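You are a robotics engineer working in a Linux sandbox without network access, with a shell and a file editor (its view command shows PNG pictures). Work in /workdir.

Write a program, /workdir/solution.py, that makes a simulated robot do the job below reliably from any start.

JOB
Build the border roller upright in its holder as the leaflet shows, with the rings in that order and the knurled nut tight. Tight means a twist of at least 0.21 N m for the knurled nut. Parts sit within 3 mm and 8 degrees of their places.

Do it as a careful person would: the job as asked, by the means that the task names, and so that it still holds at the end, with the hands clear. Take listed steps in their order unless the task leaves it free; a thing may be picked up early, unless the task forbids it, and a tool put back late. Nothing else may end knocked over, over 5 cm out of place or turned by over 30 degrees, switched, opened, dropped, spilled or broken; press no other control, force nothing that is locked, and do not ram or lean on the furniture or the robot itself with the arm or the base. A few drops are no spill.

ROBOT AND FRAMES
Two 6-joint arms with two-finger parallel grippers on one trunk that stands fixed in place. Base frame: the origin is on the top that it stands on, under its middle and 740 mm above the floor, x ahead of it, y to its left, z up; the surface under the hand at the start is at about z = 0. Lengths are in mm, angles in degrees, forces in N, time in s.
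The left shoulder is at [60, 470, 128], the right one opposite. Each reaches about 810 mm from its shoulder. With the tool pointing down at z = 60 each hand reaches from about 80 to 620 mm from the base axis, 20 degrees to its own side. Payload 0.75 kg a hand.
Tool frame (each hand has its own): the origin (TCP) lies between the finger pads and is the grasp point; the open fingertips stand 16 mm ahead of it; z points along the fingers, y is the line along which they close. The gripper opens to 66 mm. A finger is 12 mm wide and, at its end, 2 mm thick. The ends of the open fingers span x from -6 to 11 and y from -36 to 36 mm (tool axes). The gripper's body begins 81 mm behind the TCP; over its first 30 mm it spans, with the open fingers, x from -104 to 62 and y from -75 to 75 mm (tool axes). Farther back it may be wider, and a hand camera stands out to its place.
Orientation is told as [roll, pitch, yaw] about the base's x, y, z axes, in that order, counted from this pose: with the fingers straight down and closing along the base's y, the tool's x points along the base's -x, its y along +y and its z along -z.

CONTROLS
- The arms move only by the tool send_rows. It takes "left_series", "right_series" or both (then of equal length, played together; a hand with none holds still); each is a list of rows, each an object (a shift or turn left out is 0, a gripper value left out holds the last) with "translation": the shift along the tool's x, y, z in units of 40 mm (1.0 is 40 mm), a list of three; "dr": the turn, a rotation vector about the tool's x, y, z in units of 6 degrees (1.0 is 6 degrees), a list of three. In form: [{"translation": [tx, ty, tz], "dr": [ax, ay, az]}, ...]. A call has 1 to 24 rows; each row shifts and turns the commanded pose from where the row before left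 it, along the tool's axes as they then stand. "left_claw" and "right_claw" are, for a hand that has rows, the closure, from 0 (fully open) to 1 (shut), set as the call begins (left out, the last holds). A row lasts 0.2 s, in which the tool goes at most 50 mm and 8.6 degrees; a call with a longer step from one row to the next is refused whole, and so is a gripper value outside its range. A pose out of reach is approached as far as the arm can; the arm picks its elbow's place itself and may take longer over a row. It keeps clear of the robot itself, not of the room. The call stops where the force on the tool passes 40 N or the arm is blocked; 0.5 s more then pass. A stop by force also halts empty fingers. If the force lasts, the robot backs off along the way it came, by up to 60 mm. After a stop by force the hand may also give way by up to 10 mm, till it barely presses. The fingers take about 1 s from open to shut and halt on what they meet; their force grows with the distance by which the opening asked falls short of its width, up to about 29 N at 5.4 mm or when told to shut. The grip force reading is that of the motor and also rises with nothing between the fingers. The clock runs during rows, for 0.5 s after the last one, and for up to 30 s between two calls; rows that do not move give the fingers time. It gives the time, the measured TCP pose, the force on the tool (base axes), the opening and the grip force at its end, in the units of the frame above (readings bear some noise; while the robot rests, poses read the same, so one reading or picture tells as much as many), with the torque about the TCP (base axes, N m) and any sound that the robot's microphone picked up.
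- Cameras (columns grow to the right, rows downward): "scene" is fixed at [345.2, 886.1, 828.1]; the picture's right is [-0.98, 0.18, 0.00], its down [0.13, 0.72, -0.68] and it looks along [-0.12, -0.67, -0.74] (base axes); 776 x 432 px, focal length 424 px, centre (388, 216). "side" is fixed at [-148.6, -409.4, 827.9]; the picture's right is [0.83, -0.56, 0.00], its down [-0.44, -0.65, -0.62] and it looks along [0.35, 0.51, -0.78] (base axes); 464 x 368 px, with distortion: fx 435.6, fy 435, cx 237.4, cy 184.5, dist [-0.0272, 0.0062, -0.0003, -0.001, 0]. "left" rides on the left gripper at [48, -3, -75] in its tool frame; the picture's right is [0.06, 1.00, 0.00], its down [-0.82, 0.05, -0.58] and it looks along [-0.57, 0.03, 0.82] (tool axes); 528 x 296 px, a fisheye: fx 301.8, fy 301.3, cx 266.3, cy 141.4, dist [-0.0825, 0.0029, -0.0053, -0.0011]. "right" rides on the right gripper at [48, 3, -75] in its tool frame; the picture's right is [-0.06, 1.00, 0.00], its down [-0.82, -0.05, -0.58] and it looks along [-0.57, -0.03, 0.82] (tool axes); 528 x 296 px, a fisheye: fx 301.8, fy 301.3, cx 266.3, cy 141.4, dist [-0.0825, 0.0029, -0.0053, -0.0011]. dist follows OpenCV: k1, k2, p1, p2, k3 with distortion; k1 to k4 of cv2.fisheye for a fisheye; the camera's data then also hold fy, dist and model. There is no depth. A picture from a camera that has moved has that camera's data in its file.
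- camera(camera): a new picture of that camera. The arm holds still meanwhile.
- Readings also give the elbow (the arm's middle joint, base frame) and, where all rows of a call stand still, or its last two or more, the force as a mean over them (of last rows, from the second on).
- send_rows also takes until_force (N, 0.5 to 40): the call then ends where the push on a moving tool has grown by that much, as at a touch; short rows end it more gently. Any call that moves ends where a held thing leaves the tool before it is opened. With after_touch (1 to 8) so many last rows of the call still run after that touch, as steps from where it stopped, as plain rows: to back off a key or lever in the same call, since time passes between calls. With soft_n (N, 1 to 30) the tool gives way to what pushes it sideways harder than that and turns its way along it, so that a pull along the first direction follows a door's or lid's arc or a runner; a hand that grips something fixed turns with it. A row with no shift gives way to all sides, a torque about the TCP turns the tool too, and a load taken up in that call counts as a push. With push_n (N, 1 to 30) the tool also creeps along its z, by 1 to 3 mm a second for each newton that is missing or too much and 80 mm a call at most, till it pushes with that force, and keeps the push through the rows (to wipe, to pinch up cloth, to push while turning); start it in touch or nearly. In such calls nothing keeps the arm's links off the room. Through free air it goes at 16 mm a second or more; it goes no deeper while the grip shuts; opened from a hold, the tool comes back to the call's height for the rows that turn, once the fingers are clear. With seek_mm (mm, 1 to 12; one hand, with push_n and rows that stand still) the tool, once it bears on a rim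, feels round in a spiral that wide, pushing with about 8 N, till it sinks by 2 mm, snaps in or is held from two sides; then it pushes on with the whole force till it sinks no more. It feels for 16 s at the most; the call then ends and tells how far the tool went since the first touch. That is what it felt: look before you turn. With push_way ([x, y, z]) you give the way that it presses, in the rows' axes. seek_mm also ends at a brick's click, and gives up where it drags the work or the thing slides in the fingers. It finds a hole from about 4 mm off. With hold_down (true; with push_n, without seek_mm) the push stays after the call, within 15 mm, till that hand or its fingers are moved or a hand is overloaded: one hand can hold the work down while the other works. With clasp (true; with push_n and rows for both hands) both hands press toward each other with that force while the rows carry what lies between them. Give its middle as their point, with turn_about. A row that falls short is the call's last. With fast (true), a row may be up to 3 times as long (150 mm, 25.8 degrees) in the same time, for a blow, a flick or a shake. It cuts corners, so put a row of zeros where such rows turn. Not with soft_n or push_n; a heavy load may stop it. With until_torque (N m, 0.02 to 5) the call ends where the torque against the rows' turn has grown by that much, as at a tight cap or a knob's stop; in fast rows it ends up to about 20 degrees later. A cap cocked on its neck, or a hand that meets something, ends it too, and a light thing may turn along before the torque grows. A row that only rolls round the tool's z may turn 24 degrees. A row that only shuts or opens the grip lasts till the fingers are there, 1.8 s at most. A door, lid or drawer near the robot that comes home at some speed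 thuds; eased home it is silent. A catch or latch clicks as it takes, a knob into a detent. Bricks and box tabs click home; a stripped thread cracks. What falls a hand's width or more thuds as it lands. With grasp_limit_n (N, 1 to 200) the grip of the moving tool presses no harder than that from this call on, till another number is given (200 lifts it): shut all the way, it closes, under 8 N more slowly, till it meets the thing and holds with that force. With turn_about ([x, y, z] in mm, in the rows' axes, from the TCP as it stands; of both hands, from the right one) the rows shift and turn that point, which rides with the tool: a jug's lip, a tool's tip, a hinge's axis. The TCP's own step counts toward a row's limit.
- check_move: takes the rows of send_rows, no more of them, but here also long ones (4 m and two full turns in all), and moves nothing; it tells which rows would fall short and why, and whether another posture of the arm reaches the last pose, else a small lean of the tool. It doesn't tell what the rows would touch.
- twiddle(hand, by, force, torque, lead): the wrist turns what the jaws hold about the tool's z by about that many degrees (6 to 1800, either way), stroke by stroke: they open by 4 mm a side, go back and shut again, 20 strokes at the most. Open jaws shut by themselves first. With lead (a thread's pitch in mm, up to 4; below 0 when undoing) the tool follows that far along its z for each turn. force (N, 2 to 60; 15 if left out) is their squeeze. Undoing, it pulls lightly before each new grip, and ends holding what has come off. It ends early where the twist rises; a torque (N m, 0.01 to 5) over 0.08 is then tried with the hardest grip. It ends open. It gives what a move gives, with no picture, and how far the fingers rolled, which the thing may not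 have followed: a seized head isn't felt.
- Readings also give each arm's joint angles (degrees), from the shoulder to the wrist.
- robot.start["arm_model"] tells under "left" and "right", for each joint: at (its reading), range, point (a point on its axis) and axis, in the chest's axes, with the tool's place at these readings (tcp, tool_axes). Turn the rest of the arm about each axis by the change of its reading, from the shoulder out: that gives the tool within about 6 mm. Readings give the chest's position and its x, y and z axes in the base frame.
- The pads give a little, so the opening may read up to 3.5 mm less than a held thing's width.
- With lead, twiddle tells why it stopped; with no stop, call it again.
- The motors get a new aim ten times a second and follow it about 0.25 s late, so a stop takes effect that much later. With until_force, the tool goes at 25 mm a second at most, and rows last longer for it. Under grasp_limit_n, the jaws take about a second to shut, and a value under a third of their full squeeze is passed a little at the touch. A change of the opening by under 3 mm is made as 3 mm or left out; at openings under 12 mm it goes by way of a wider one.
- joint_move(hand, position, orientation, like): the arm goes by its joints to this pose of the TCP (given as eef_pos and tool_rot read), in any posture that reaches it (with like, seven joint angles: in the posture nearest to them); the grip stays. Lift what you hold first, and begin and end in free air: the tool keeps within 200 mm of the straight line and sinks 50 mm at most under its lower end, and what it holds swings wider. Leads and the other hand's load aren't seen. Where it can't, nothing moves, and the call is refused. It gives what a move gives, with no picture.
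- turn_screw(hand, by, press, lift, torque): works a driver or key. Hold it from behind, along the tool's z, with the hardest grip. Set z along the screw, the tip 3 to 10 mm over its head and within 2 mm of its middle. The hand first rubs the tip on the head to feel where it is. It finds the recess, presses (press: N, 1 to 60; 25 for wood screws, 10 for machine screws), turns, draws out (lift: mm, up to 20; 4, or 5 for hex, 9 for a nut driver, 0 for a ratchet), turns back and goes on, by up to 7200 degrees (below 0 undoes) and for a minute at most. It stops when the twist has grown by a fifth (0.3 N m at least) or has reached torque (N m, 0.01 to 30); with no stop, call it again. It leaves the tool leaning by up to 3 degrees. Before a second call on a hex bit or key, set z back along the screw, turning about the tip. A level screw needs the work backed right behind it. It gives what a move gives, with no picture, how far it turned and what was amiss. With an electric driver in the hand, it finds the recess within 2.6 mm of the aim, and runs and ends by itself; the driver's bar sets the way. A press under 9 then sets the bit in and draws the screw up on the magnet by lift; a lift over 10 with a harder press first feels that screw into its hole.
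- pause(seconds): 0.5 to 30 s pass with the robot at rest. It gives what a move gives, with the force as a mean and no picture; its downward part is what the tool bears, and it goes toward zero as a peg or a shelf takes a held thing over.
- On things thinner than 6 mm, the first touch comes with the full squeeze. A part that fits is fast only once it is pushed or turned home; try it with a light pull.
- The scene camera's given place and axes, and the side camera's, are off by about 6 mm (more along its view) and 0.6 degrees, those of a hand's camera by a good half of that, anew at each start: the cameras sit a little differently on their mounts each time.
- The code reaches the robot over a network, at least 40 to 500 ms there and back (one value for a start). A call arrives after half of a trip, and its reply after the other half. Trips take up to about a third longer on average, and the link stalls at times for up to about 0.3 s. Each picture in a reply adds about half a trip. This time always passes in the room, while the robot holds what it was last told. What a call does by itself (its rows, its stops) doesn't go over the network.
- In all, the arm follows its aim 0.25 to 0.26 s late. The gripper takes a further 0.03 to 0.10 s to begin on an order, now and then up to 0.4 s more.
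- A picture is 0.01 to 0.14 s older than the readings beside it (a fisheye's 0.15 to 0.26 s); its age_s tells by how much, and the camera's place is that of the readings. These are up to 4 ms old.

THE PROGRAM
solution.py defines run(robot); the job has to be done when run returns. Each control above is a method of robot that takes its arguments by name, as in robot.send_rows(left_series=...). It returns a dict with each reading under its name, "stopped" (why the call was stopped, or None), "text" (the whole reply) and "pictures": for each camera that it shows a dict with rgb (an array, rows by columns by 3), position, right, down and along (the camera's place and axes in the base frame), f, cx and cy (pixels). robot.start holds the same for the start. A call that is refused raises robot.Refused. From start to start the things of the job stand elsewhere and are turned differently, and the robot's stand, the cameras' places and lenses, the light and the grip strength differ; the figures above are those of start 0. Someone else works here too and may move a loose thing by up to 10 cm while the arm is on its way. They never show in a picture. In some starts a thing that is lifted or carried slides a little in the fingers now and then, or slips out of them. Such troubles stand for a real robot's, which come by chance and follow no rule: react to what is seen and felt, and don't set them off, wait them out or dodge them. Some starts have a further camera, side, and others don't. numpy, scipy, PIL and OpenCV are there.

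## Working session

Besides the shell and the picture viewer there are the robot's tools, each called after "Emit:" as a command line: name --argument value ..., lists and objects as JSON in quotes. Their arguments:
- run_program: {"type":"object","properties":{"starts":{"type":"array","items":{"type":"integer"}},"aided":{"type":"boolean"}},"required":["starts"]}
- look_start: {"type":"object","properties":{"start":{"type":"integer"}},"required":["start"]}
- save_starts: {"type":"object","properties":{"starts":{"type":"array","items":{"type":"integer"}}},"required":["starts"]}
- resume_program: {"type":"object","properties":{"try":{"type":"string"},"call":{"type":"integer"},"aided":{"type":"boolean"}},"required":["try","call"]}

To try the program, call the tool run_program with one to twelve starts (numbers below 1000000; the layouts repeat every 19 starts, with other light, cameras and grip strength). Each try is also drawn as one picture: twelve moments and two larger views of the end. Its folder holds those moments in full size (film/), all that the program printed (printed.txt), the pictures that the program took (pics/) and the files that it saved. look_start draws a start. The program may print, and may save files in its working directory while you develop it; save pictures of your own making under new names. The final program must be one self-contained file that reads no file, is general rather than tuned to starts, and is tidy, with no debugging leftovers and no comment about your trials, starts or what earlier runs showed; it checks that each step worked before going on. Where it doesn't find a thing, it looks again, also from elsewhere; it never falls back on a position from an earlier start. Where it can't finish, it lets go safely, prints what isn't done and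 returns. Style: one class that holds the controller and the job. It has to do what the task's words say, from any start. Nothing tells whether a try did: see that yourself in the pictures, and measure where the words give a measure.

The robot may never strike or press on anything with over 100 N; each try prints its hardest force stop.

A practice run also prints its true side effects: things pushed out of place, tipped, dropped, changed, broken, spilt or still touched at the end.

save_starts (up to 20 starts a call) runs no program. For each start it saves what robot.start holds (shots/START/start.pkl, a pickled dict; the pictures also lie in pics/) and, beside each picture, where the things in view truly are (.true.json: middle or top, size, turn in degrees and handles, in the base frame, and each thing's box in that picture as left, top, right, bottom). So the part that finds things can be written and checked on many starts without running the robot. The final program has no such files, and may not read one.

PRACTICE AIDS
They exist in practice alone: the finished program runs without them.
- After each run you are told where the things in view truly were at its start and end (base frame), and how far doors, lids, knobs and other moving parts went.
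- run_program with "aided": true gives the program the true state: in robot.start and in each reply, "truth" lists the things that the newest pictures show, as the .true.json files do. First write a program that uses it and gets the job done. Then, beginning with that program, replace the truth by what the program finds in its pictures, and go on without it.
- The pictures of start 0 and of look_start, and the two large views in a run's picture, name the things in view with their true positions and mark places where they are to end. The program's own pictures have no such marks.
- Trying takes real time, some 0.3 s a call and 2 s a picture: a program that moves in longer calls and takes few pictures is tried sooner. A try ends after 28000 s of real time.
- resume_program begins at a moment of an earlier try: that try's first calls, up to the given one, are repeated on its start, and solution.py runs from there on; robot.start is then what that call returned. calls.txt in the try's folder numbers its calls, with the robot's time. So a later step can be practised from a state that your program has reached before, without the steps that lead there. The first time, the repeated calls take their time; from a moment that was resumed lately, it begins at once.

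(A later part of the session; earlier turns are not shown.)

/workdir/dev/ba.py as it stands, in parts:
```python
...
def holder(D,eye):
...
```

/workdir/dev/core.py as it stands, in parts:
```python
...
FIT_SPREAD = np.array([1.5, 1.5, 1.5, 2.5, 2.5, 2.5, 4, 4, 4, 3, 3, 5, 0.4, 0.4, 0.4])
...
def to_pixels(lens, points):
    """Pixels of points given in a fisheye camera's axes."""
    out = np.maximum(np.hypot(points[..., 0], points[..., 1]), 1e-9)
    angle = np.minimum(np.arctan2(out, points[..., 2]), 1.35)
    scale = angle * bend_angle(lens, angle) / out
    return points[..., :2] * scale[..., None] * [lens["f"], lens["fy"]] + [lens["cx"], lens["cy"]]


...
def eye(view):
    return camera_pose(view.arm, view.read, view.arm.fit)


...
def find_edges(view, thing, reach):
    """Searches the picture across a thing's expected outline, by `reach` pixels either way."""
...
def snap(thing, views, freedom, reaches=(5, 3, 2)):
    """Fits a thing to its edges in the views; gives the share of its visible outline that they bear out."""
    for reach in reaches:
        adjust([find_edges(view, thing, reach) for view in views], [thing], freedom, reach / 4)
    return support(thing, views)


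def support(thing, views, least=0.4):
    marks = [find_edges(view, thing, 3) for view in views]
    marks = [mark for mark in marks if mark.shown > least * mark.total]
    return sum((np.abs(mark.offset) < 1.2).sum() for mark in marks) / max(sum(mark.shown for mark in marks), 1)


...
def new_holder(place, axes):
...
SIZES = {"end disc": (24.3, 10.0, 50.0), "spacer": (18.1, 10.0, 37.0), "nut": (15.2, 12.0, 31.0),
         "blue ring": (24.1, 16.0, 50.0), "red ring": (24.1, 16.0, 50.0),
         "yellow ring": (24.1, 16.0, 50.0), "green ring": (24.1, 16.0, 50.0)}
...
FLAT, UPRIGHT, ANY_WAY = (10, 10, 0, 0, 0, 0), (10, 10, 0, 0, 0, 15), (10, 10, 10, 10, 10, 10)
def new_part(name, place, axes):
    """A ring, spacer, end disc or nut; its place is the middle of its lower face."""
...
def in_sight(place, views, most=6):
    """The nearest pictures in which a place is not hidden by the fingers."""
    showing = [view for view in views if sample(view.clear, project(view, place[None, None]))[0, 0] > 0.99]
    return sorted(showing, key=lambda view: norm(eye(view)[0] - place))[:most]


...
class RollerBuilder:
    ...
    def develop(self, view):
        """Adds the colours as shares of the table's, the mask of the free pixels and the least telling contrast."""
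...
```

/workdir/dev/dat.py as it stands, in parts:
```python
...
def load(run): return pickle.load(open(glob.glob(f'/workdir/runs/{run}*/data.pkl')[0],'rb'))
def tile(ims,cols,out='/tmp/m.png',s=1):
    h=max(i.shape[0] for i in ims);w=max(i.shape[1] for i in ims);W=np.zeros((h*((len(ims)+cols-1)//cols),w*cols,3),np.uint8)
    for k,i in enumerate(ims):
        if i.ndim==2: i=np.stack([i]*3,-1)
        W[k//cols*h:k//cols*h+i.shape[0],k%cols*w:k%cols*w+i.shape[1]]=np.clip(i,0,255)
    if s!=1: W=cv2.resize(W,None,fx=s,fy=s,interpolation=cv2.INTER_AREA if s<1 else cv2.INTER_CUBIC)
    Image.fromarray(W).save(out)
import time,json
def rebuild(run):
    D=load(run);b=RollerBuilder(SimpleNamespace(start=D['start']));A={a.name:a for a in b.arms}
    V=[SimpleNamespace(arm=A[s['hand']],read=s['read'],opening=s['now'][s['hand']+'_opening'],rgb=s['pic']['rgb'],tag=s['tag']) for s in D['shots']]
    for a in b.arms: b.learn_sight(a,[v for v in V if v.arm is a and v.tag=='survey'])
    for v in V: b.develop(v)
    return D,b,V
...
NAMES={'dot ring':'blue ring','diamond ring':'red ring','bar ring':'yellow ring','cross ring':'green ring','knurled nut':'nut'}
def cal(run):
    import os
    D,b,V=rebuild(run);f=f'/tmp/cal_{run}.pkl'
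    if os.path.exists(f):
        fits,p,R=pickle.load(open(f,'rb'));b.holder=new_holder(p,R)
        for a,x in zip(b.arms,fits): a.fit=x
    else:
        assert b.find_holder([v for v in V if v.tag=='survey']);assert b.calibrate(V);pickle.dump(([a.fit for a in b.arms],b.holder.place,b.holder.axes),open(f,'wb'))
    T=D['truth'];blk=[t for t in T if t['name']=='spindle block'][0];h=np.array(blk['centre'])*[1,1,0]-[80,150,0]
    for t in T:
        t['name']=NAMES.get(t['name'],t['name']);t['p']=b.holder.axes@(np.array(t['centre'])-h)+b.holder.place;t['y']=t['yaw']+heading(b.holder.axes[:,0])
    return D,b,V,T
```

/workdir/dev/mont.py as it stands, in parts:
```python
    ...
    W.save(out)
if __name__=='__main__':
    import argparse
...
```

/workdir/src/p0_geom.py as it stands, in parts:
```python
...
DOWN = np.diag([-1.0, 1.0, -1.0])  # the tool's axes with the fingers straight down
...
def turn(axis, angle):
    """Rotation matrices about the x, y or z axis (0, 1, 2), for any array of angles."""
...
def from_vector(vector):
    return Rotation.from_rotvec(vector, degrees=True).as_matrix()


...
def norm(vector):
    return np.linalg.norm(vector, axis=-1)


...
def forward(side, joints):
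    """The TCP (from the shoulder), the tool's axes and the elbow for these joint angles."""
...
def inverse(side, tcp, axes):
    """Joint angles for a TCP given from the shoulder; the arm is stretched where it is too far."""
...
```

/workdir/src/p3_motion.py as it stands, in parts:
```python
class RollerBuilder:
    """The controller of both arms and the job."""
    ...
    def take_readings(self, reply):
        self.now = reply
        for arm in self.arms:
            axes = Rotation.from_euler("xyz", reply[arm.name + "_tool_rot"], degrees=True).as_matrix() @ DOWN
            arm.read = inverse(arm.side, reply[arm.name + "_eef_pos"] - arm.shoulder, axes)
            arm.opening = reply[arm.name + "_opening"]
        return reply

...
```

```bash
cd /workdir/runs; ls -d 007*; cat 007_start1/notes.txt | cut -c1-170 | head -70
```

```text
007_start1
007_start12
[103|30] ['red ring', 'yellow ring', 'nut', 'blue ring', 'spacer', 'green ring', 'spacer', 'end disc', 'end disc', 'spacer', 'spindle'] [276.08  51.04   0.  ]
[103|30] PICK spindle left 0.00 lean 0.00 [ 25.41  27.65  76.58  -0.    75.77 117.98]
[106|31]  look 0.69 [-1.6   3.05  0.  ] 4.76
[108|31]  pre [-0.03  1.   -1.09] [ 0.18  0.11 -0.2 ] [ 2.1 -1.4  3.5]
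[114|31]  settled 6 [ 1.21 -0.61 -0.12] [-0.22  0.08 -0.2 ] [ 9.9 -3.5 -1.9]
[115|31]  at [ 0.63 -1.34  2.65] [-0.23 -0.02 -0.08] [ 1.  -0.3  4.5]
[118|31]  settled 3 [-0.21  0.55  0.06] [-0.04  0.   -0.09] [14.3 -5.5 -0.8]
[121|32]  shut 13.70 20.90 [-0.5   0.35  0.27] [ 0.07 -0.09 -0.09] [10.4 -4.4 -0.1]
[124|33]  lifted None 13.70 [-1.9  -0.1  -4.57] [0.35 0.41 0.15] [ 3.1 -1.4 -8.2]
[126|34]  inhand 0.88 [-3.95  0.08  4.45] [ 0.25 -4.17 -0.77]
[135|34]  above [ 0.   -0.22  1.76] [-0.38 -0.18 -0.  ] [  8.3 -14.7  -1.6]
[137|35]  inhand 0.98 [ 1.76 -0.49 -5.33] [ 0.76  0.06 -0.82]
[137|35]  holder 0.78 [-0.48  0.92  0.  ]
[138|35]  down 15 None [0.55 0.83 1.53] [-0.17  0.03  0.03] [ 1.1 -1.5  3.5]
[139|35]  down 7 None [-1.03 -0.38  1.26] [ 0.1  -0.38 -0.4 ] [-0.1  1.2  1.5]
[140|35]  down 1 None [-0.22 -0.44  1.55] [ 0.3  -0.19 -0.12] [ 0.9 -1.   2.8]
[148|38]  seated 0.90 [-0.37  1.56 -0.78] [ 0.64 -0.45  0.02]
[148|38] PICK end disc left 3.14 lean 20.00 [  76.     56.21   41.25  -10.67   65.34 -147.52]
[153|39]  look 1.00 [-0.4   0.28  3.18] -0.28
[154|39]  pre [-1.05 -0.15  1.3 ] [ 0.18 -0.17 -0.07] [-4.7 17.9  0.5]
[156|39]  settled 2 [-0.38 -0.19  0.46] [-0.21 -0.02 -0.13] [  6.4 -24.7  -1.2]
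[157|39]  at [ 0.72 -0.1   1.87] [-0.06  0.11  0.27] [-1.4  2.2  2.9]
[163|39]  settled 6 [-0.54  1.37 -0.62] [ 0.42  0.03 -0.  ] [-5.1 18.6  0.4]
[166|40]  shut 49.00 19.90 [-0.15  0.42  0.88] [0.36 0.1  0.08] [-5.5 17.   1.2]
[169|41]  lifted None 49.00 [-0.59  0.84 -4.98] [0.84 0.28 0.7 ] [ 1.4 -4.6 -7.6]
[171|42]  inhand 0.88 [ 2.11 -0.4   2.09] [-2.66  3.12  5.08]
[174|43]  inhand 0.97 [-0.86  0.15  0.65] [ 3.6  -5.86 -0.8 ]
[174|43]  holder 0.33 [-0.81 -0.44  0.  ]
[181|43]  above 6 [-0.33 -0.32  0.6 ] [-0.13 -0.11  0.04] [  3.3 -10.   -0.9]
[182|43]  down 159.40 None [ 1.14  0.12 -0.1 ] [-0.13  0.11 -0.21] [ 1.  -3.3  2.8]
[183|43]  down 147.40 None [-0.99 -1.26  2.13] [-0.2  -0.17 -0.34] [ 0.3 -0.9  3.8]
[184|43]  down 129.40 None [-0.42 -1.07  2.29] [-0.42  0.03 -0.39] [-0.5 -1.   4.3]
[185|43]  down 68.40 None [ 0.45 -0.79  2.94] [-0.36  0.09 -0.07] [ 0.  -1.6  3.9]
[188|44]  drop 29.00 []
[190|45]  seat 0.57 [-1.15 -1.21  6.39]
[191|45] PICK blue ring left 0.09 lean 0.00 [ 85.12  10.9  118.25  -0.    50.84  54.91]
[191|45] Traceback (most recent call last):
  File "solution.py", line 1031, in run
    try: exp(b)
         ~~~^^^
  File "solution.py", line 1080, in exp
    arm,grip,goal=pick(t);base=b.holder.place
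                  ~~~~^^^
  File "solution.py", line 1042, in pick
    ok=b.travel(arm,b.solve(arm,tcp-STANDOFF*R[:,2],R));assert ok
                                                               ^^
AssertionError
```

```bash
cd /workdir/runs; cat 007_start12/notes.txt | cut -c1-170 | grep -v "settled\| pre " | head -80; cd ../dev; python3 - <<'EOF'
from dat import *
D=load('007_start1')
tile([s['pic']['rgb'][::-1,::-1] for s in D['shots'][30:45]],4,s=.9)
EOF
```

```text
[105|30] ['blue ring', 'red ring', 'end disc', 'nut', 'yellow ring', 'spacer', 'spacer', 'spacer', 'green ring', 'end disc', 'spindle'] [336.73 -95.49   0.  ]
[105|30] PICK spindle left 3.00 lean 30.00 [ 81.12 -22.09 145.31 -18.75  29.38  32.53]
[108|31]  look 0.89 [0.48 0.03 0.  ] 3.18
[116|31]  at [ 1.16  0.35 -0.41] [0.22 0.11 0.29] [ 0.4 -0.2  5.4]
[121|32]  shut 13.50 32.80 [-0.77 -0.38  1.25] [-0.24 -0.08 -0.27] [ 0.2 -4.4 -0.6]
[124|33]  lifted None 13.50 [-0.18  1.89 -3.28] [0.48 0.12 0.26] [ 0.6 -2.9 -9.9]
[126|34]  inhand 0.91 [-2.4  -0.16 -1.63] [-2.56 -0.04 -3.67]
[134|34]  above [ 1.33  0.63 -1.95] [ 0.37 -0.11  0.05] [-10.9  14.9  -5.2]
[136|35]  inhand 0.97 [-0.92 -0.94  0.25] [-0.76  0.02 -1.27]
[136|35]  holder 0.00 [-0.71  0.27  0.  ]
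[137|35]  down 15 None [-0.21 -0.33  4.11] [ 0.18 -0.11 -0.27] [  9.5 -15.4   0.1]
[138|35]  down 7 None [ 1.3   0.3  -2.01] [ 0.17  0.32 -0.1 ] [ 3.6 -5.6  2.7]
[139|35]  down 1 None [1.18 0.51 3.86] [ 0.11  0.16 -0.51] [  7.  -10.6  -4.2]
[147|38]  seated 0.94 [ 0.04 -0.45 -3.21] [ 0.25  0.36 -0.01]
[147|38] PICK end disc left 6.84 lean 30.00 [ 79.77  37.62  79.61 -31.96  47.74  70.29]
[150|39]  look 0.78 [-4.98  1.08  3.68] 0.22
[158|39]  at [-0.19  2.31 -2.74] [ 0.66 -0.15 -0.15] [-1.7  7.8  2.8]
[167|40]  shut 0.00 25.60 [-0.44 -0.61  5.53] [-0.48 -0.05  0.01] [ 0.7 -5.3 -2.6]
[170|41]  lifted None 0.00 [ 0.32  0.82 -1.09] [-0.38 -0.16  0.62] [ 1.5 -3.6 -6.3]
[172|42]  inhand 0.26 [ 0.77 -2.23 -8.21] [-24.32  -5.06 -37.49]
[175|43]  inhand 0.11 [-1.35 -0.58 -0.8 ] [-21.12  -2.7  -38.94]
[175|43]  holder 0.00 [0. 0. 0.]
[182|43]  above 6 [ 1.08 -0.06  0.23] [ 0.03 -0.32 -0.03] [-11.4  18.   -6.1]
[183|43]  down 159.40 None [-1.51  1.34  0.15] [ 0.43  0.41 -0.11] [ 13.7 -21.7   4.8]
[184|43]  down 147.40 None [-3.63  0.73  3.05] [ 0.13  0.35 -0.14] [ 11.1 -18.8   4.7]
[185|43]  down 129.40 None [-5.02 -0.76  0.28] [-0.05  0.65 -0.48] [ 0.5 -0.6  7.1]
[186|43]  down 39.90 None [-27.65 -11.04   4.06] [-0.39  0.19 -3.68] [-6.1 -0.4  9.1]
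[189|44]  drop 0.50 []
[191|45]  seat 0.48 [-1.78  6.14  6.14]
[192|45] PICK blue ring left 6.30 lean 30.00 [ 70.47  38.54  77.68 -28.67  77.07 -59.41]
[195|46]  look 1.00 [ 0.4  -0.03 -1.14] 0.68
[203|46]  at [ 0.81 -1.95 -0.67] [-0.19 -0.04 -0.45] [ 0.7 -1.2  4.5]
[207|47]  shut 45.10 32.20 [-0.96  1.32  0.98] [ 0.13  0.24 -0.1 ] [  4.6 -11.7   0.6]
[210|48]  lifted None 45.10 [-1.14  0.04 -2.43] [0.15 0.33 0.7 ] [ 0.7 -3.  -6.8]
[212|49]  inhand 1.00 [ 0.95 -6.06 -2.43] [19.38 -1.61 11.73]
[216|50]  inhand 0.94 [-0.02  0.42  0.74] [-2.25  0.84  0.32]
[216|50]  holder 0.48 [ 0.29 -0.24  0.  ]
[223|50]  above 6 [ 1.17 -0.06  1.61] [-0.05 -0.19  0.37] [  8.5 -16.5   1.4]
[224|50]  down 159.40 None [ 0.55  0.91 -2.66] [0.47 0.02 0.03] [ 0.2 -1.2  4.4]
[225|50]  down 147.40 None [3.58 0.43 3.47] [-0.06 -0.48 -0.06] [ 5.2 -8.  10.6]
[226|50]  down 129.40 None [ 4.76  0.31 21.3 ] [-1.75 -1.55 -0.27] [-0.4  2.5 20.8]
[227|50]  down 61.40 stopped in row 12 (left hand): the force on the tool passed its limit at 52 N (the readings are from after the stop); the commanded pose is now the m
[230|51]  drop 12.00 []
[232|52]  seat 0.81 [ 0.75 -0.18 -8.07]
[233|52] PICK spacer left 6.57 lean 30.00 [72.07 37.38 80.48 34.21 60.99 83.78]
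[237|53]  look 1.00 [ 1.33 -0.02  8.02] 0.87
[246|53]  at [-0.88  0.91  0.  ] [ 0.    0.26 -0.18] [-0.1  1.2  3.4]
[253|54]  shut 0.00 25.40 [ 0.3  -1.06 -0.43] [-0.02  0.04  0.38] [-0.4  4.2  2.2]
[256|55]  lifted None 0.00 [-0.14 -0.51  0.78] [-0.3   0.09 -0.14] [ 1.3 -2.7 -7.8]
[258|56]  inhand 0.35 [-2.52 -0.47  7.45] [ 2.79 -0.04 -2.05]
[261|57]  inhand 0.65 [-0.04 -0.76  5.24] [-0.25 -0.01 -1.16]
[261|57]  holder 0.85 [-0.05 -0.39  0.  ]
[268|57]  above 6 [-2.11 -0.54  0.26] [-0.12 -0.1   0.  ] [-10.5  16.9  -5.6]
[269|57]  down 159.40 None [-0.55  0.84 -0.34] [ 0.02  0.05 -0.14] [ 2.  -5.4 -2.6]
[270|57]  down 147.40 None [-0.37  0.11 11.25] [-0.9  -0.42  0.16] [ 10.  -15.3   7.3]
[271|57]  down 129.40 None [ 1.38 -3.97 28.87] [-3.28 -0.99  0.29] [ 3.1 -5.6 23.9]
[272|57]  down 67.40 stopped in row 11 (left hand): the force on the tool passed its limit at 53 N (the readings are from after the stop); the commanded pose is now the m
[275|58]  drop 2.00 []
[277|59]  seat 0.97 [ 0.68  1.6  32.08]
[278|59] Traceback (most recent call last):
  File "solution.py", line 1031, in run
    try: exp(b)
         ~~~^^^
  File "solution.py", line 1080, in exp
    arm,grip,goal=pick(t);base=b.holder.place
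                  ~~~~^^^
  File "solution.py", line 1040, in pick
    pl=b.choose(t);arm=pl.arm;b.park(b.arms[arm is b.arms[0]])
                       ^^^^^^
AttributeError: 'types.SimpleNamespace' object has no attribute 'arm'
```

View /tmp/m.png

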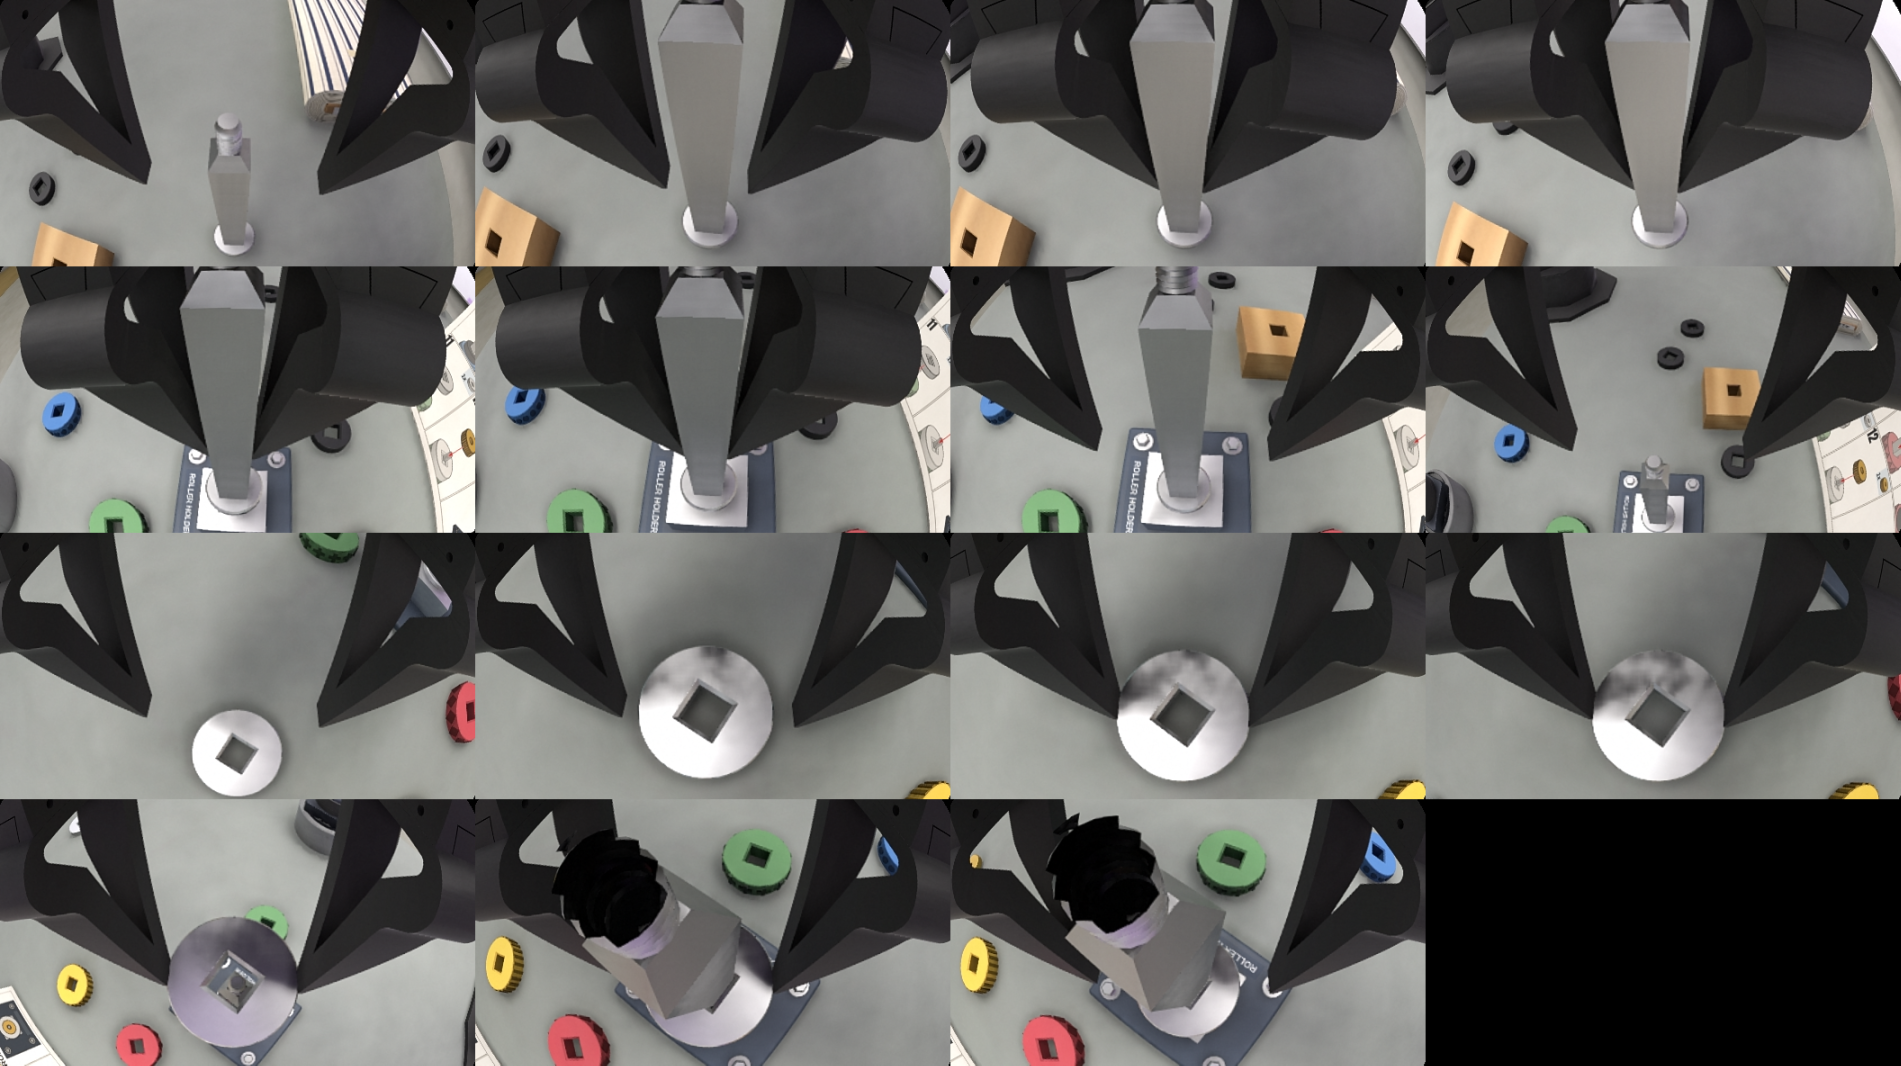

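```bash
cd /workdir/dev; python3 - <<'EOF'
from dat import *
D=load('007_start12')
tile([D['shots'][i]['pic']['rgb'][::-1,::-1] for i in (30,31,33,34,38,39,40,41,45,46,47,48,49,52,53,54)],4,s=.8)
print([ (k,o['stopped']) for n,k,o in D['log'] if o.get('stopped')][0][1])
EOF
```

```text
stopped in row 12 (left hand): the force on the tool passed its limit at 52 N (the readings are from after the stop); the commanded pose is now the measured one
```

View /tmp/m.png

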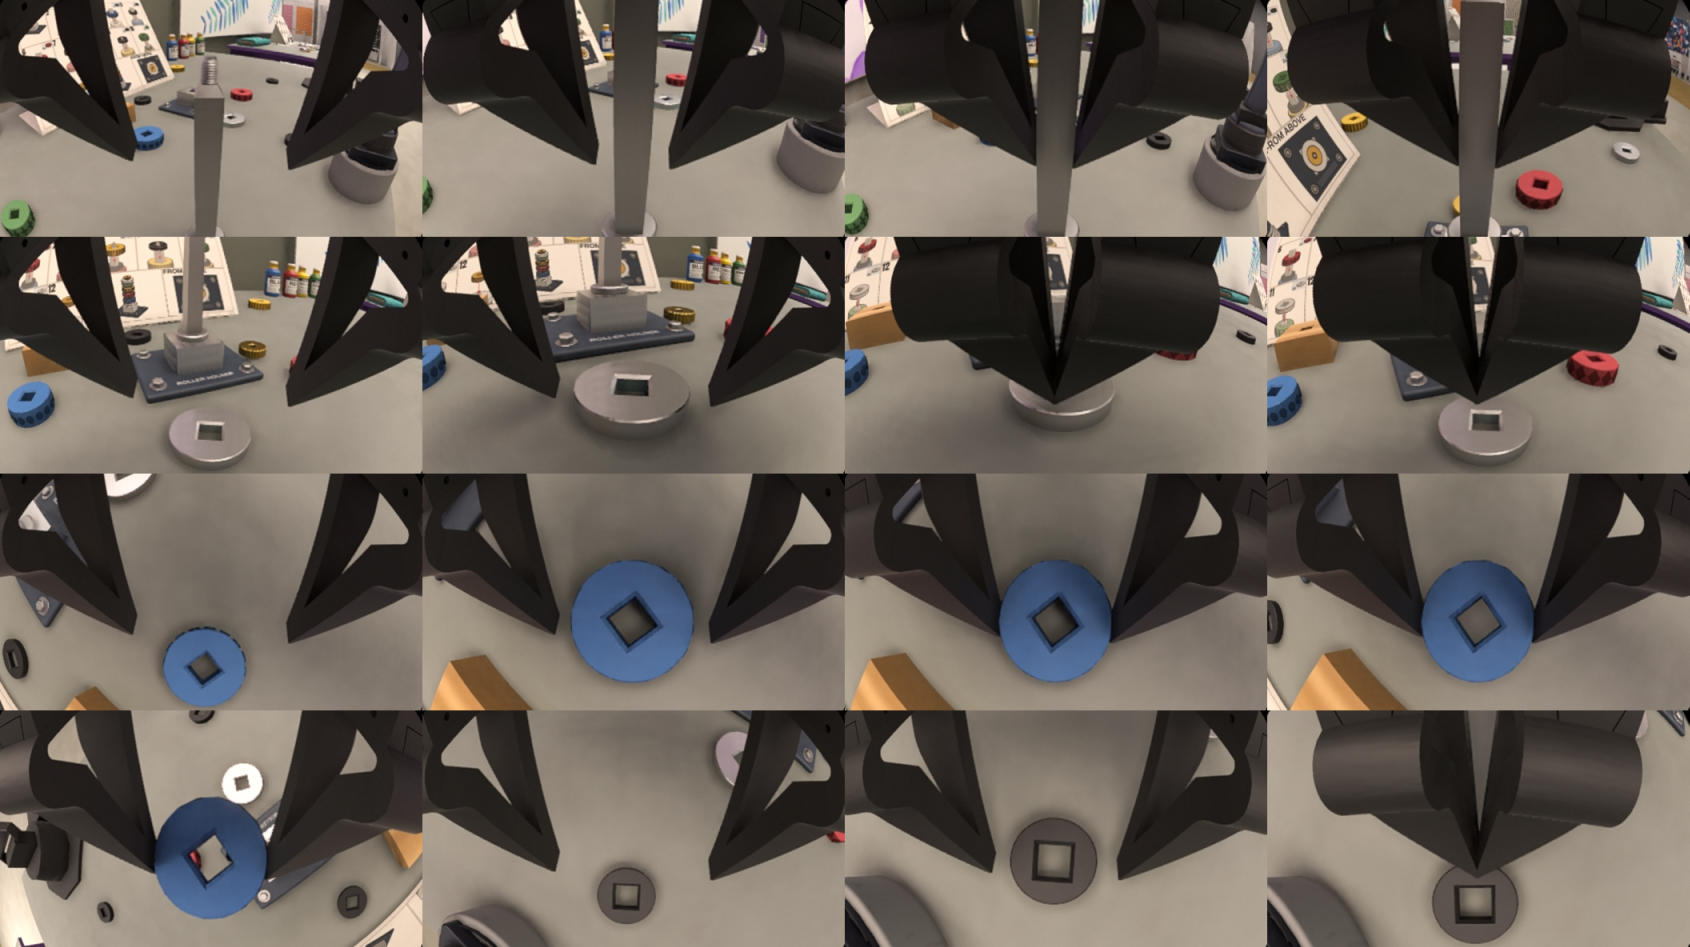

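```bash
cd /workdir/dev; cat > bun.py <<'EOF'
from dat import *
import sys
def setup(run):
    D,b,V=rebuild(run);b.holder=new_holder(*D['holder'])
    for a,f in zip(b.arms,D['fits']): a.fit=f
    for v,s in zip(V,D['shots']): b.develop(v);v.shot=s
    return D,b,V
def pairs(D,b,V):
    "things at rest on the table per view, using the truth of each shot"
    T0=D['truth'];blk=[t for t in T0 if t['name']=='spindle block'][0];h=np.array(blk['centre'])*[1,1,0]-[80,150,0]
    things={};out=[]
    for v in V:
        if v.opening<40: continue
        for t in v.shot['truth'] or []:
            n=NAMES.get(t['name'],t['name'])
            if n not in SIZES or t['centre'][2]>8.5 or t['tilt']>1: continue
            k=(n,)+tuple(t['centre'])
            if k not in things: things[k]=new_part(n,b.holder.axes@(np.array(t['centre'])*[1,1,0]-h)+b.holder.place,np.eye(3));things[k].vs=[]
            if in_sight(things[k].place,[v]): things[k].vs.append(v)
    return [t for t in things.values() if len(t.vs)>=3]
def bundle(b,things,hv,reaches=(5,3,2),extra=None,spread=FIT_SPREAD):
    kinds=['end disc','spacer','nut','ring'];sc=np.zeros(4);H=b.holder
    kid=lambda t:kinds.index(t.name.split()[-1] if 'ring' in t.name else t.name)
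    for reach in reaches:
        M=[find_edges(v,t,reach) for t in things for v in t.vs]+[find_edges(v,H,reach) for v in hv]
        M=[m for m in M if m.shown>.5*m.total and len(m.points)>.7*m.shown and norm(eye(m.view)[0]-m.thing.place)<450]
        vs=list({id(m.view):m.view for m in M}.values());p0=[t.place.copy() for t in things+[H]];A0=H.axes
        def res(x,full=False):
            for i,a in enumerate(b.arms): a.fit=x[15*i:15*i+15]*spread
            for i,t in enumerate(things+[H]): t.place=p0[i]+[*x[35+2*i:37+2*i]*10,0]
            H.axes=turn(2,x[34]*5)@A0;E={id(v):eye(v) for v in vs};o=[]
            for m in M:
                P=m.points if m.thing is H else m.points*(1+np.array([1,1,0])*x[30+kid(m.thing)]*.1)
                p,R=E[id(m.view)];o.append(((to_pixels(m.view.arm.lens,(P@m.thing.axes.T+m.thing.place-p)@R)-m.pixels)*m.across).sum(1))
            if full: return o
            o=np.concatenate(o)/.5;return np.r_[np.sign(o)*np.sqrt(np.log1p(o*o))*.5,x]
        x=np.r_[b.arms[0].fit/spread,b.arms[1].fit/spread,sc,np.zeros(3+2*len(things))];x=least_squares(res,x,max_nfev=8).x;sc=x[30:34];o=res(x,True)
    print('radii',[round(SIZES[k if k!='ring' else 'red ring'][0]*(1+.1*s),2) for k,s in zip(kinds,sc)],'med',np.median(np.abs(np.concatenate(o))))
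    return M,o
if __name__=='__main__':
  for run in sys.argv[1:]:
    D,b,V=setup(run);things=pairs(D,b,V)
    for t in things: snap(t,[v for v in t.vs if v.tag=='survey'],FLAT)
    hv=[v for v in V if v.tag=='survey' and support(b.holder,[v])>.6]
    for a in b.arms: print(a.fit)
    M,o=bundle(b,things,hv,(8,4,2.5))
    for a in b.arms: print(a.fit)
    for m,r in zip(M,o):
        d=norm(eye(m.view)[0]-m.thing.place)
        if d<200: print(V.index(m.view),m.thing.name,round(d),np.median(np.abs(r)).round(2),r.mean().round(2),end=' | ')
    print()
EOF
sed -i 's/def rebuild(run):/class View(SimpleNamespace):\n    __eq__=object.__eq__;__hash__=object.__hash__\ndef rebuild(run):/; s/V=\[SimpleNamespace(arm/V=[View(arm/' dat.py; python3 bun.py 007_start1/ 007_start12
```

```text
Traceback (most recent call last):
  File "/workdir/dev/bun.py", line 42, in <module>
    D,b,V=setup(run);things=pairs(D,b,V)
          ~~~~~^^^^^
  File "/workdir/dev/bun.py", line 4, in setup
    D,b,V=rebuild(run);b.holder=new_holder(*D['holder'])
          ~~~~~~~^^^^^
  File "/workdir/dev/dat.py", line 17, in rebuild
    D=load(run);b=RollerBuilder(SimpleNamespace(start=D['start']));A={a.name:a for a in b.arms}
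  File "/workdir/dev/dat.py", line 5, in load
    def load(run): return pickle.load(open(glob.glob(f'/workdir/runs/{run}*/data.pkl')[0],'rb'))
                                           ~~~~~~~~~~~~~~~~~~~~~~~~~~~~~~~~~~~~~~~~~~~^^^
IndexError: list index out of range
```

```bash
cd /workdir/dev; sed -i 's#glob.glob(f./workdir/runs/{run}\*/data.pkl.)\[0\]#f"/workdir/runs/{run}/data.pkl"#' dat.py; python3 bun.py 007_start1 007_start12
```

```text
[ 1.12 -0.08 -0.67 -1.82  0.84  2.45 -1.16  1.21 -0.75 -0.88  0.39  0.51 -0.22  0.09  0.01]
[-1.57  0.36 -1.11  3.53  4.34  1.11  1.16 -1.21 -2.24  0.37 -2.96 -4.2  -0.51  0.03  0.05]
radii [np.float64(25.07), np.float64(18.74), np.float64(14.98), np.float64(24.07)] med 0.24175599284187782
[ 1.09 -0.36 -0.63 -1.77  0.86  2.5  -1.18  1.11 -3.22 -0.8  -0.53  0.03 -0.36  0.06 -0.02]
[-1.54  0.02 -0.81  3.41  4.22  1.01  1.15 -1.01 -2.6   0.23 -1.47 -3.37 -0.24  0.03  0.05]
38 end disc 161 0.4 0.3 | 39 end disc 108 0.71 0.77 | 
[ 1.11  0.65 -0.35 -4.82 -1.07  0.54 -0.57 -1.32  0.36  0.29 -1.8   0.12  0.04  0.1   0.05]
[-0.2  -0.11 -0.46  1.87 -1.88 -3.3   0.57  1.32 -1.18 -2.55 -0.8   3.39 -0.24  0.16  0.06]
radii [np.float64(25.22), np.float64(18.55), np.float64(15.11), np.float64(23.94)] med 0.18695754016436794
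[ 1.14  0.46 -0.25 -4.83 -1.14  0.47 -0.6  -1.   -0.53  0.79 -1.51  0.52  0.12  0.04 -0.  ]
[-0.16  0.08 -0.51  1.85 -1.9  -3.17  0.59  1.02 -0.23 -2.22 -0.88  2.96 -0.26  0.16  0.05]
45 blue ring 157 0.21 0.17 | 46 blue ring 108 0.41 0.49 | 44 red ring 197 0.3 -0.11 | 52 spacer 166 1.07 -0.86 | 53 spacer 113 0.34 -0.26 | 38 end disc 156 0.42 0.31 | 39 end disc 110 0.89 0.67 | 
```

```bash
cd /workdir/dev; cat > lag.py <<'EOF'
from dat import *
def lagdata(run):
    D=load(run);b=RollerBuilder(SimpleNamespace(start=D['start']));A={a.name:a for a in b.arms};cmd={};out=[]
    for i,(n,k,o) in enumerate(D['log']):
        if 'left_eef_pos' not in o: continue
        old={h:A[h].read.copy() for h in A};b.take_readings(o)
        if n=='joint_move':
            a=A[k['hand']];cmd[a.name]=(np.array(k['position'])-a.shoulder,Rotation.from_euler('xyz',k['orientation'],degrees=True).as_matrix()@DOWN)
        if n=='send_rows':
            for h,a in A.items():
                if h+'_series' in k:
                    p,R=cmd[h];qs=[inverse(a.side,p,R)]
                    for r in k[h+'_series']:
                        p=p+R@np.array(r.get('translation',[0,0,0]))*40;R=R@from_vector(np.array(r.get('dr',[0,0,0]))*6);qs.append(inverse(a.side,p,R))
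                    cmd[h]=(p,R)
                    if o['stopped']: cmd[h]=forward(a.side,a.read)[:2]
                    out.append(dict(i=i+1,h=h,qs=np.array(qs),old=old[h],new=a.read.copy(),jr=np.delete(o[h+'_joint angles'],2),stop=o['stopped'],F=o[h+'_ft_force']))
    return out
EOF
python3 - <<'EOF'
from lag import *
X=lagdata('007_start1')
for x in X:
    if 105<x['i']<126 or 153<x['i']<186: print(x['i'],len(x['qs'])-1,'dcmd',x['qs'][-1]-x['qs'][0],'mv',x['new']-x['old'],'lag',x['new']-x['qs'][-1])
EOF
```

```text
107 1 dcmd [0. 0. 0. 0. 0. 0.] mv [-0.    0.02  0.1   0.04 -0.03 -0.01] lag [-0.06  0.37  0.21  0.01  0.04 -0.07]
108 6 dcmd [-0.54  0.52  6.3  -0.4  -6.82  4.53] mv [-0.39  0.46  6.23 -0.32 -6.64  4.15] lag [ 0.09  0.31  0.13  0.09  0.22 -0.44]
109 1 dcmd [ 0.3  -1.6  -0.85  0.4   0.02 -0.24] mv [ 0.01  0.08 -0.12  0.39 -0.3   0.21] lag [-0.21  1.98  0.86  0.08 -0.1   0.01]
110 1 dcmd [ 0.06 -0.16  0.   -0.4   0.38  0.  ] mv [ 0.29 -0.18 -0.05 -0.47  0.04  0.  ] lag [ 0.03  1.97  0.81  0.01 -0.45  0.02]
111 1 dcmd [-0.36  0.    0.85  0.12  0.25  0.  ] mv [-0.31 -0.2  -0.    0.08  0.74 -0.02] lag [ 0.07  1.77 -0.05 -0.04  0.04 -0.  ]
112 1 dcmd [ 0.12  1.76  0.1   0.12 -0.35  0.  ] mv [-0.05  0.07  0.67  0.   -0.74  0.03] lag [-0.1   0.08  0.52 -0.15 -0.36  0.03]
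113 1 dcmd [ 0.13  0.15 -0.85  0.11 -0.14  0.  ] mv [ 0.02  0.5  -0.48  0.05  0.07  0.  ] lag [-0.21  0.43  0.9  -0.21 -0.15  0.03]
114 1 dcmd [ 0.11 -1.69 -0.09  0.    0.18  0.  ] mv [ 0.02 -0.08 -0.5   0.3   0.31 -0.33] lag [-0.3   2.04  0.48  0.09 -0.02 -0.3 ]
115 7 dcmd [ 0.09  2.18  2.59 -0.15 -2.78  0.34] mv [ 0.12  0.59  2.02 -0.03 -2.7   0.24] lag [-0.27  0.44 -0.09  0.22  0.06 -0.41]
116 1 dcmd [-0.38  0.01  0.    0.   -0.   -0.1 ] mv [-0.11  0.08  0.04  0.05 -0.04  0.08] lag [-0.    0.51 -0.05  0.27  0.02 -0.23]
117 1 dcmd [ 0.38 -1.62  0.5  -0.26 -0.37  0.  ] mv [-0.01  0.01  0.44 -0.18 -0.34 -0.07] lag [-0.39  2.13 -0.1   0.36  0.05 -0.3 ]
118 1 dcmd [ 0.09 -0.1   0.06 -0.09  0.    0.  ] mv [ 0.02 -0.2   0.2  -0.05 -0.09 -0.06] lag [-0.45  2.04  0.04  0.4  -0.05 -0.37]
119 1 dcmd [0. 0. 0. 0. 0. 0.] mv [ 0.   -0.02  0.02 -0.    0.    0.01] lag [-0.45  2.02  0.06  0.4  -0.04 -0.36]
121 1 dcmd [0. 0. 0. 0. 0. 0.] mv [ 0.09 -0.05  0.06 -0.14 -0.05  0.13] lag [-0.36  1.97  0.12  0.25 -0.09 -0.23]
122 1 dcmd [0. 0. 0. 0. 0. 0.] mv [ 0.   -0.02  0.02 -0.    0.    0.01] lag [-0.35  1.94  0.14  0.25 -0.09 -0.23]
124 7 dcmd [-0.39 -1.21 -4.31  0.27  5.07  0.17] mv [ 0.13 -0.92 -3.4  -0.04  4.89  0.37] lag [ 0.16  2.24  1.05 -0.05 -0.26 -0.03]
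125 1 dcmd [0. 0. 0. 0. 0. 0.] mv [-0.04 -0.1   0.01  0.04 -0.04 -0.04] lag [ 0.13  2.14  1.06 -0.01 -0.31 -0.07]
154 7 dcmd [-1.18  4.54 -3.04  0.52 -2.08 -0.63] mv [-0.68  5.08 -3.13 -0.   -1.65 -0.17] lag [ 0.26  0.72  0.51 -0.2   0.28  0.06]
155 1 dcmd [ 0.   -1.68  0.43 -0.   -0.    0.04] mv [-0.06  0.12 -0.2   0.27 -0.28 -0.09] lag [ 0.19  2.53 -0.12  0.06 -0.01 -0.06]
156 1 dcmd [-0.1  -0.18  0.5   0.   -0.17  0.  ] mv [-0.09 -0.42  0.98 -0.01 -0.57  0.  ] lag [ 0.21  2.28  0.35  0.05 -0.41 -0.06]
157 7 dcmd [-0.32  4.51 -2.83 -0.01 -0.4  -0.12] mv [-0.4   2.94 -2.75  0.1  -0.01 -0.01] lag [ 0.13  0.71  0.43  0.16 -0.01  0.05]
158 1 dcmd [ 0.66 -1.63  0.51 -0.34  0.    0.11] mv [ 0.36 -0.12  0.28 -0.32  0.01 -0.07] lag [-0.17  2.21  0.2   0.18 -0.   -0.13]
159 1 dcmd [-0.66  1.63  0.16  0.34 -0.41  0.  ] mv [-0.55  0.14 -0.06  0.33 -0.26  0.01] lag [-0.06  0.73 -0.02  0.17  0.15 -0.12]
160 1 dcmd [ 0.38 -1.54  0.22 -0.13 -0.15  0.  ] mv [ 0.12 -0.16  0.92 -0.04 -0.64 -0.05] lag [-0.33  2.11  0.68  0.26 -0.35 -0.17]
161 1 dcmd [ 0.15  1.49 -0.89 -0.08  0.18  0.  ] mv [ 0.19  0.07 -0.83 -0.    0.32 -0.02] lag [-0.29  0.69  0.74  0.34 -0.2  -0.2 ]
162 1 dcmd [-0.27  0.04  0.39 -0.08  0.17  0.  ] mv [-0.01  0.02  0.48 -0.11 -0.34 -0.08] lag [-0.03  0.67  0.83  0.31 -0.72 -0.28]
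163 1 dcmd [-0.03  0.   -0.26 -0.    0.5   0.  ] mv [ 0.01 -0.01 -0.25 -0.03  0.85  0.09] lag [ 0.02  0.66  0.84  0.28 -0.36 -0.19]
164 1 dcmd [0. 0. 0. 0. 0. 0.] mv [-0.01  0.04 -0.09  0.01  0.04 -0.01] lag [ 0.01  0.71  0.75  0.28 -0.32 -0.2 ]
166 1 dcmd [0. 0. 0. 0. 0. 0.] mv [-0.03  0.23 -0.74  0.11  0.46 -0.05] lag [-0.02  0.94  0.01  0.39  0.14 -0.25]
167 1 dcmd [0. 0. 0. 0. 0. 0.] mv [ 0.02  0.07 -0.13 -0.1   0.12  0.05] lag [ 0.    1.01 -0.12  0.29  0.26 -0.2 ]
169 7 dcmd [-0.04 -2.41 -3.94  0.52  4.4  -0.92] mv [ 0.05 -0.22 -4.3   0.31  5.02 -0.31] lag [ 0.1   3.2  -0.49  0.07  0.89  0.42]
170 1 dcmd [0. 0. 0. 0. 0. 0.] mv [-0.01 -0.08  0.08  0.04 -0.14 -0.02] lag [ 0.09  3.12 -0.41  0.12  0.75  0.39]
172 23 dcmd [ -5.84 -27.16  20.72  -5.74  29.26  71.72] mv [ -5.95 -28.24  21.26  -5.57  28.46  70.86] lag [-0.02  2.04  0.13  0.29 -0.05 -0.47]
173 1 dcmd [0. 0. 0. 0. 0. 0.] mv [ 0.01 -0.03  0.08  0.   -0.04  0.02] lag [-0.01  2.01  0.21  0.29 -0.09 -0.45]
175 10 dcmd [ 3.11 -2.05  5.46 -6.37 -4.35  2.14] mv [ 2.92 -2.01  5.38 -6.01 -4.2   2.65] lag [-0.19  2.05  0.13  0.65  0.06  0.06]
176 1 dcmd [-0.3   0.    0.    0.   -0.    0.08] mv [-0.05 -0.07  0.06 -0.12 -0.08 -0.07] lag [ 0.05  1.98  0.19  0.53 -0.03 -0.08]
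177 1 dcmd [-0.04 -0.22  0.5  -0.25 -0.32  0.  ] mv [-0.04 -0.26  0.6  -0.22 -0.42 -0.04] lag [ 0.05  1.93  0.29  0.56 -0.13 -0.12]
178 1 dcmd [0.   1.43 0.   0.   0.33 0.  ] mv [-0.02 -0.05  0.13 -0.27  0.12  0.36] lag [ 0.03  0.45  0.42  0.29 -0.34  0.24]
179 1 dcmd [ 0.34  0.09 -0.51  0.36  0.    0.09] mv [ 0.09  0.22 -0.17  0.26  0.16 -0.06] lag [-0.22  0.58  0.76  0.19 -0.18  0.08]
180 1 dcmd [-0.31 -1.48  0.42  0.   -0.23 -0.  ] mv [ 0.05 -0.08 -0.02 -0.05 -0.12 -0.08] lag [ 0.14  1.98  0.32  0.14 -0.06 -0.  ]
181 1 dcmd [-0.11 -0.04  0.1  -0.   -0.07 -0.  ] mv [-0.04 -0.09  0.08 -0.03 -0.1  -0.05] lag [ 0.21  1.92  0.29  0.11 -0.09 -0.05]
182 7 dcmd [-0.07  1.41  2.67  0.12 -2.44  0.58] mv [-0.25 -0.01  2.78  0.24 -2.7   0.55] lag [ 0.03  0.5   0.4   0.23 -0.35 -0.08]
183 6 dcmd [ 0.44  0.13  2.09 -0.15 -2.05  0.84] mv [ 0.39  0.12  1.74 -0.21 -1.75  1.  ] lag [-0.02  0.48  0.05  0.17 -0.05  0.08]
184 9 dcmd [-0.44  0.38  2.85  0.16 -2.99  1.21] mv [-0.17  0.21  3.    0.23 -3.21  1.05] lag [ 0.25  0.32  0.21  0.24 -0.28 -0.08]
185 11 dcmd [ 0.    2.69  7.51 -0.65 -9.43  3.9 ] mv [-0.13  2.7   7.34 -0.41 -9.16  3.96] lag [ 0.12  0.34  0.04  0.48 -0.01 -0.03]
```

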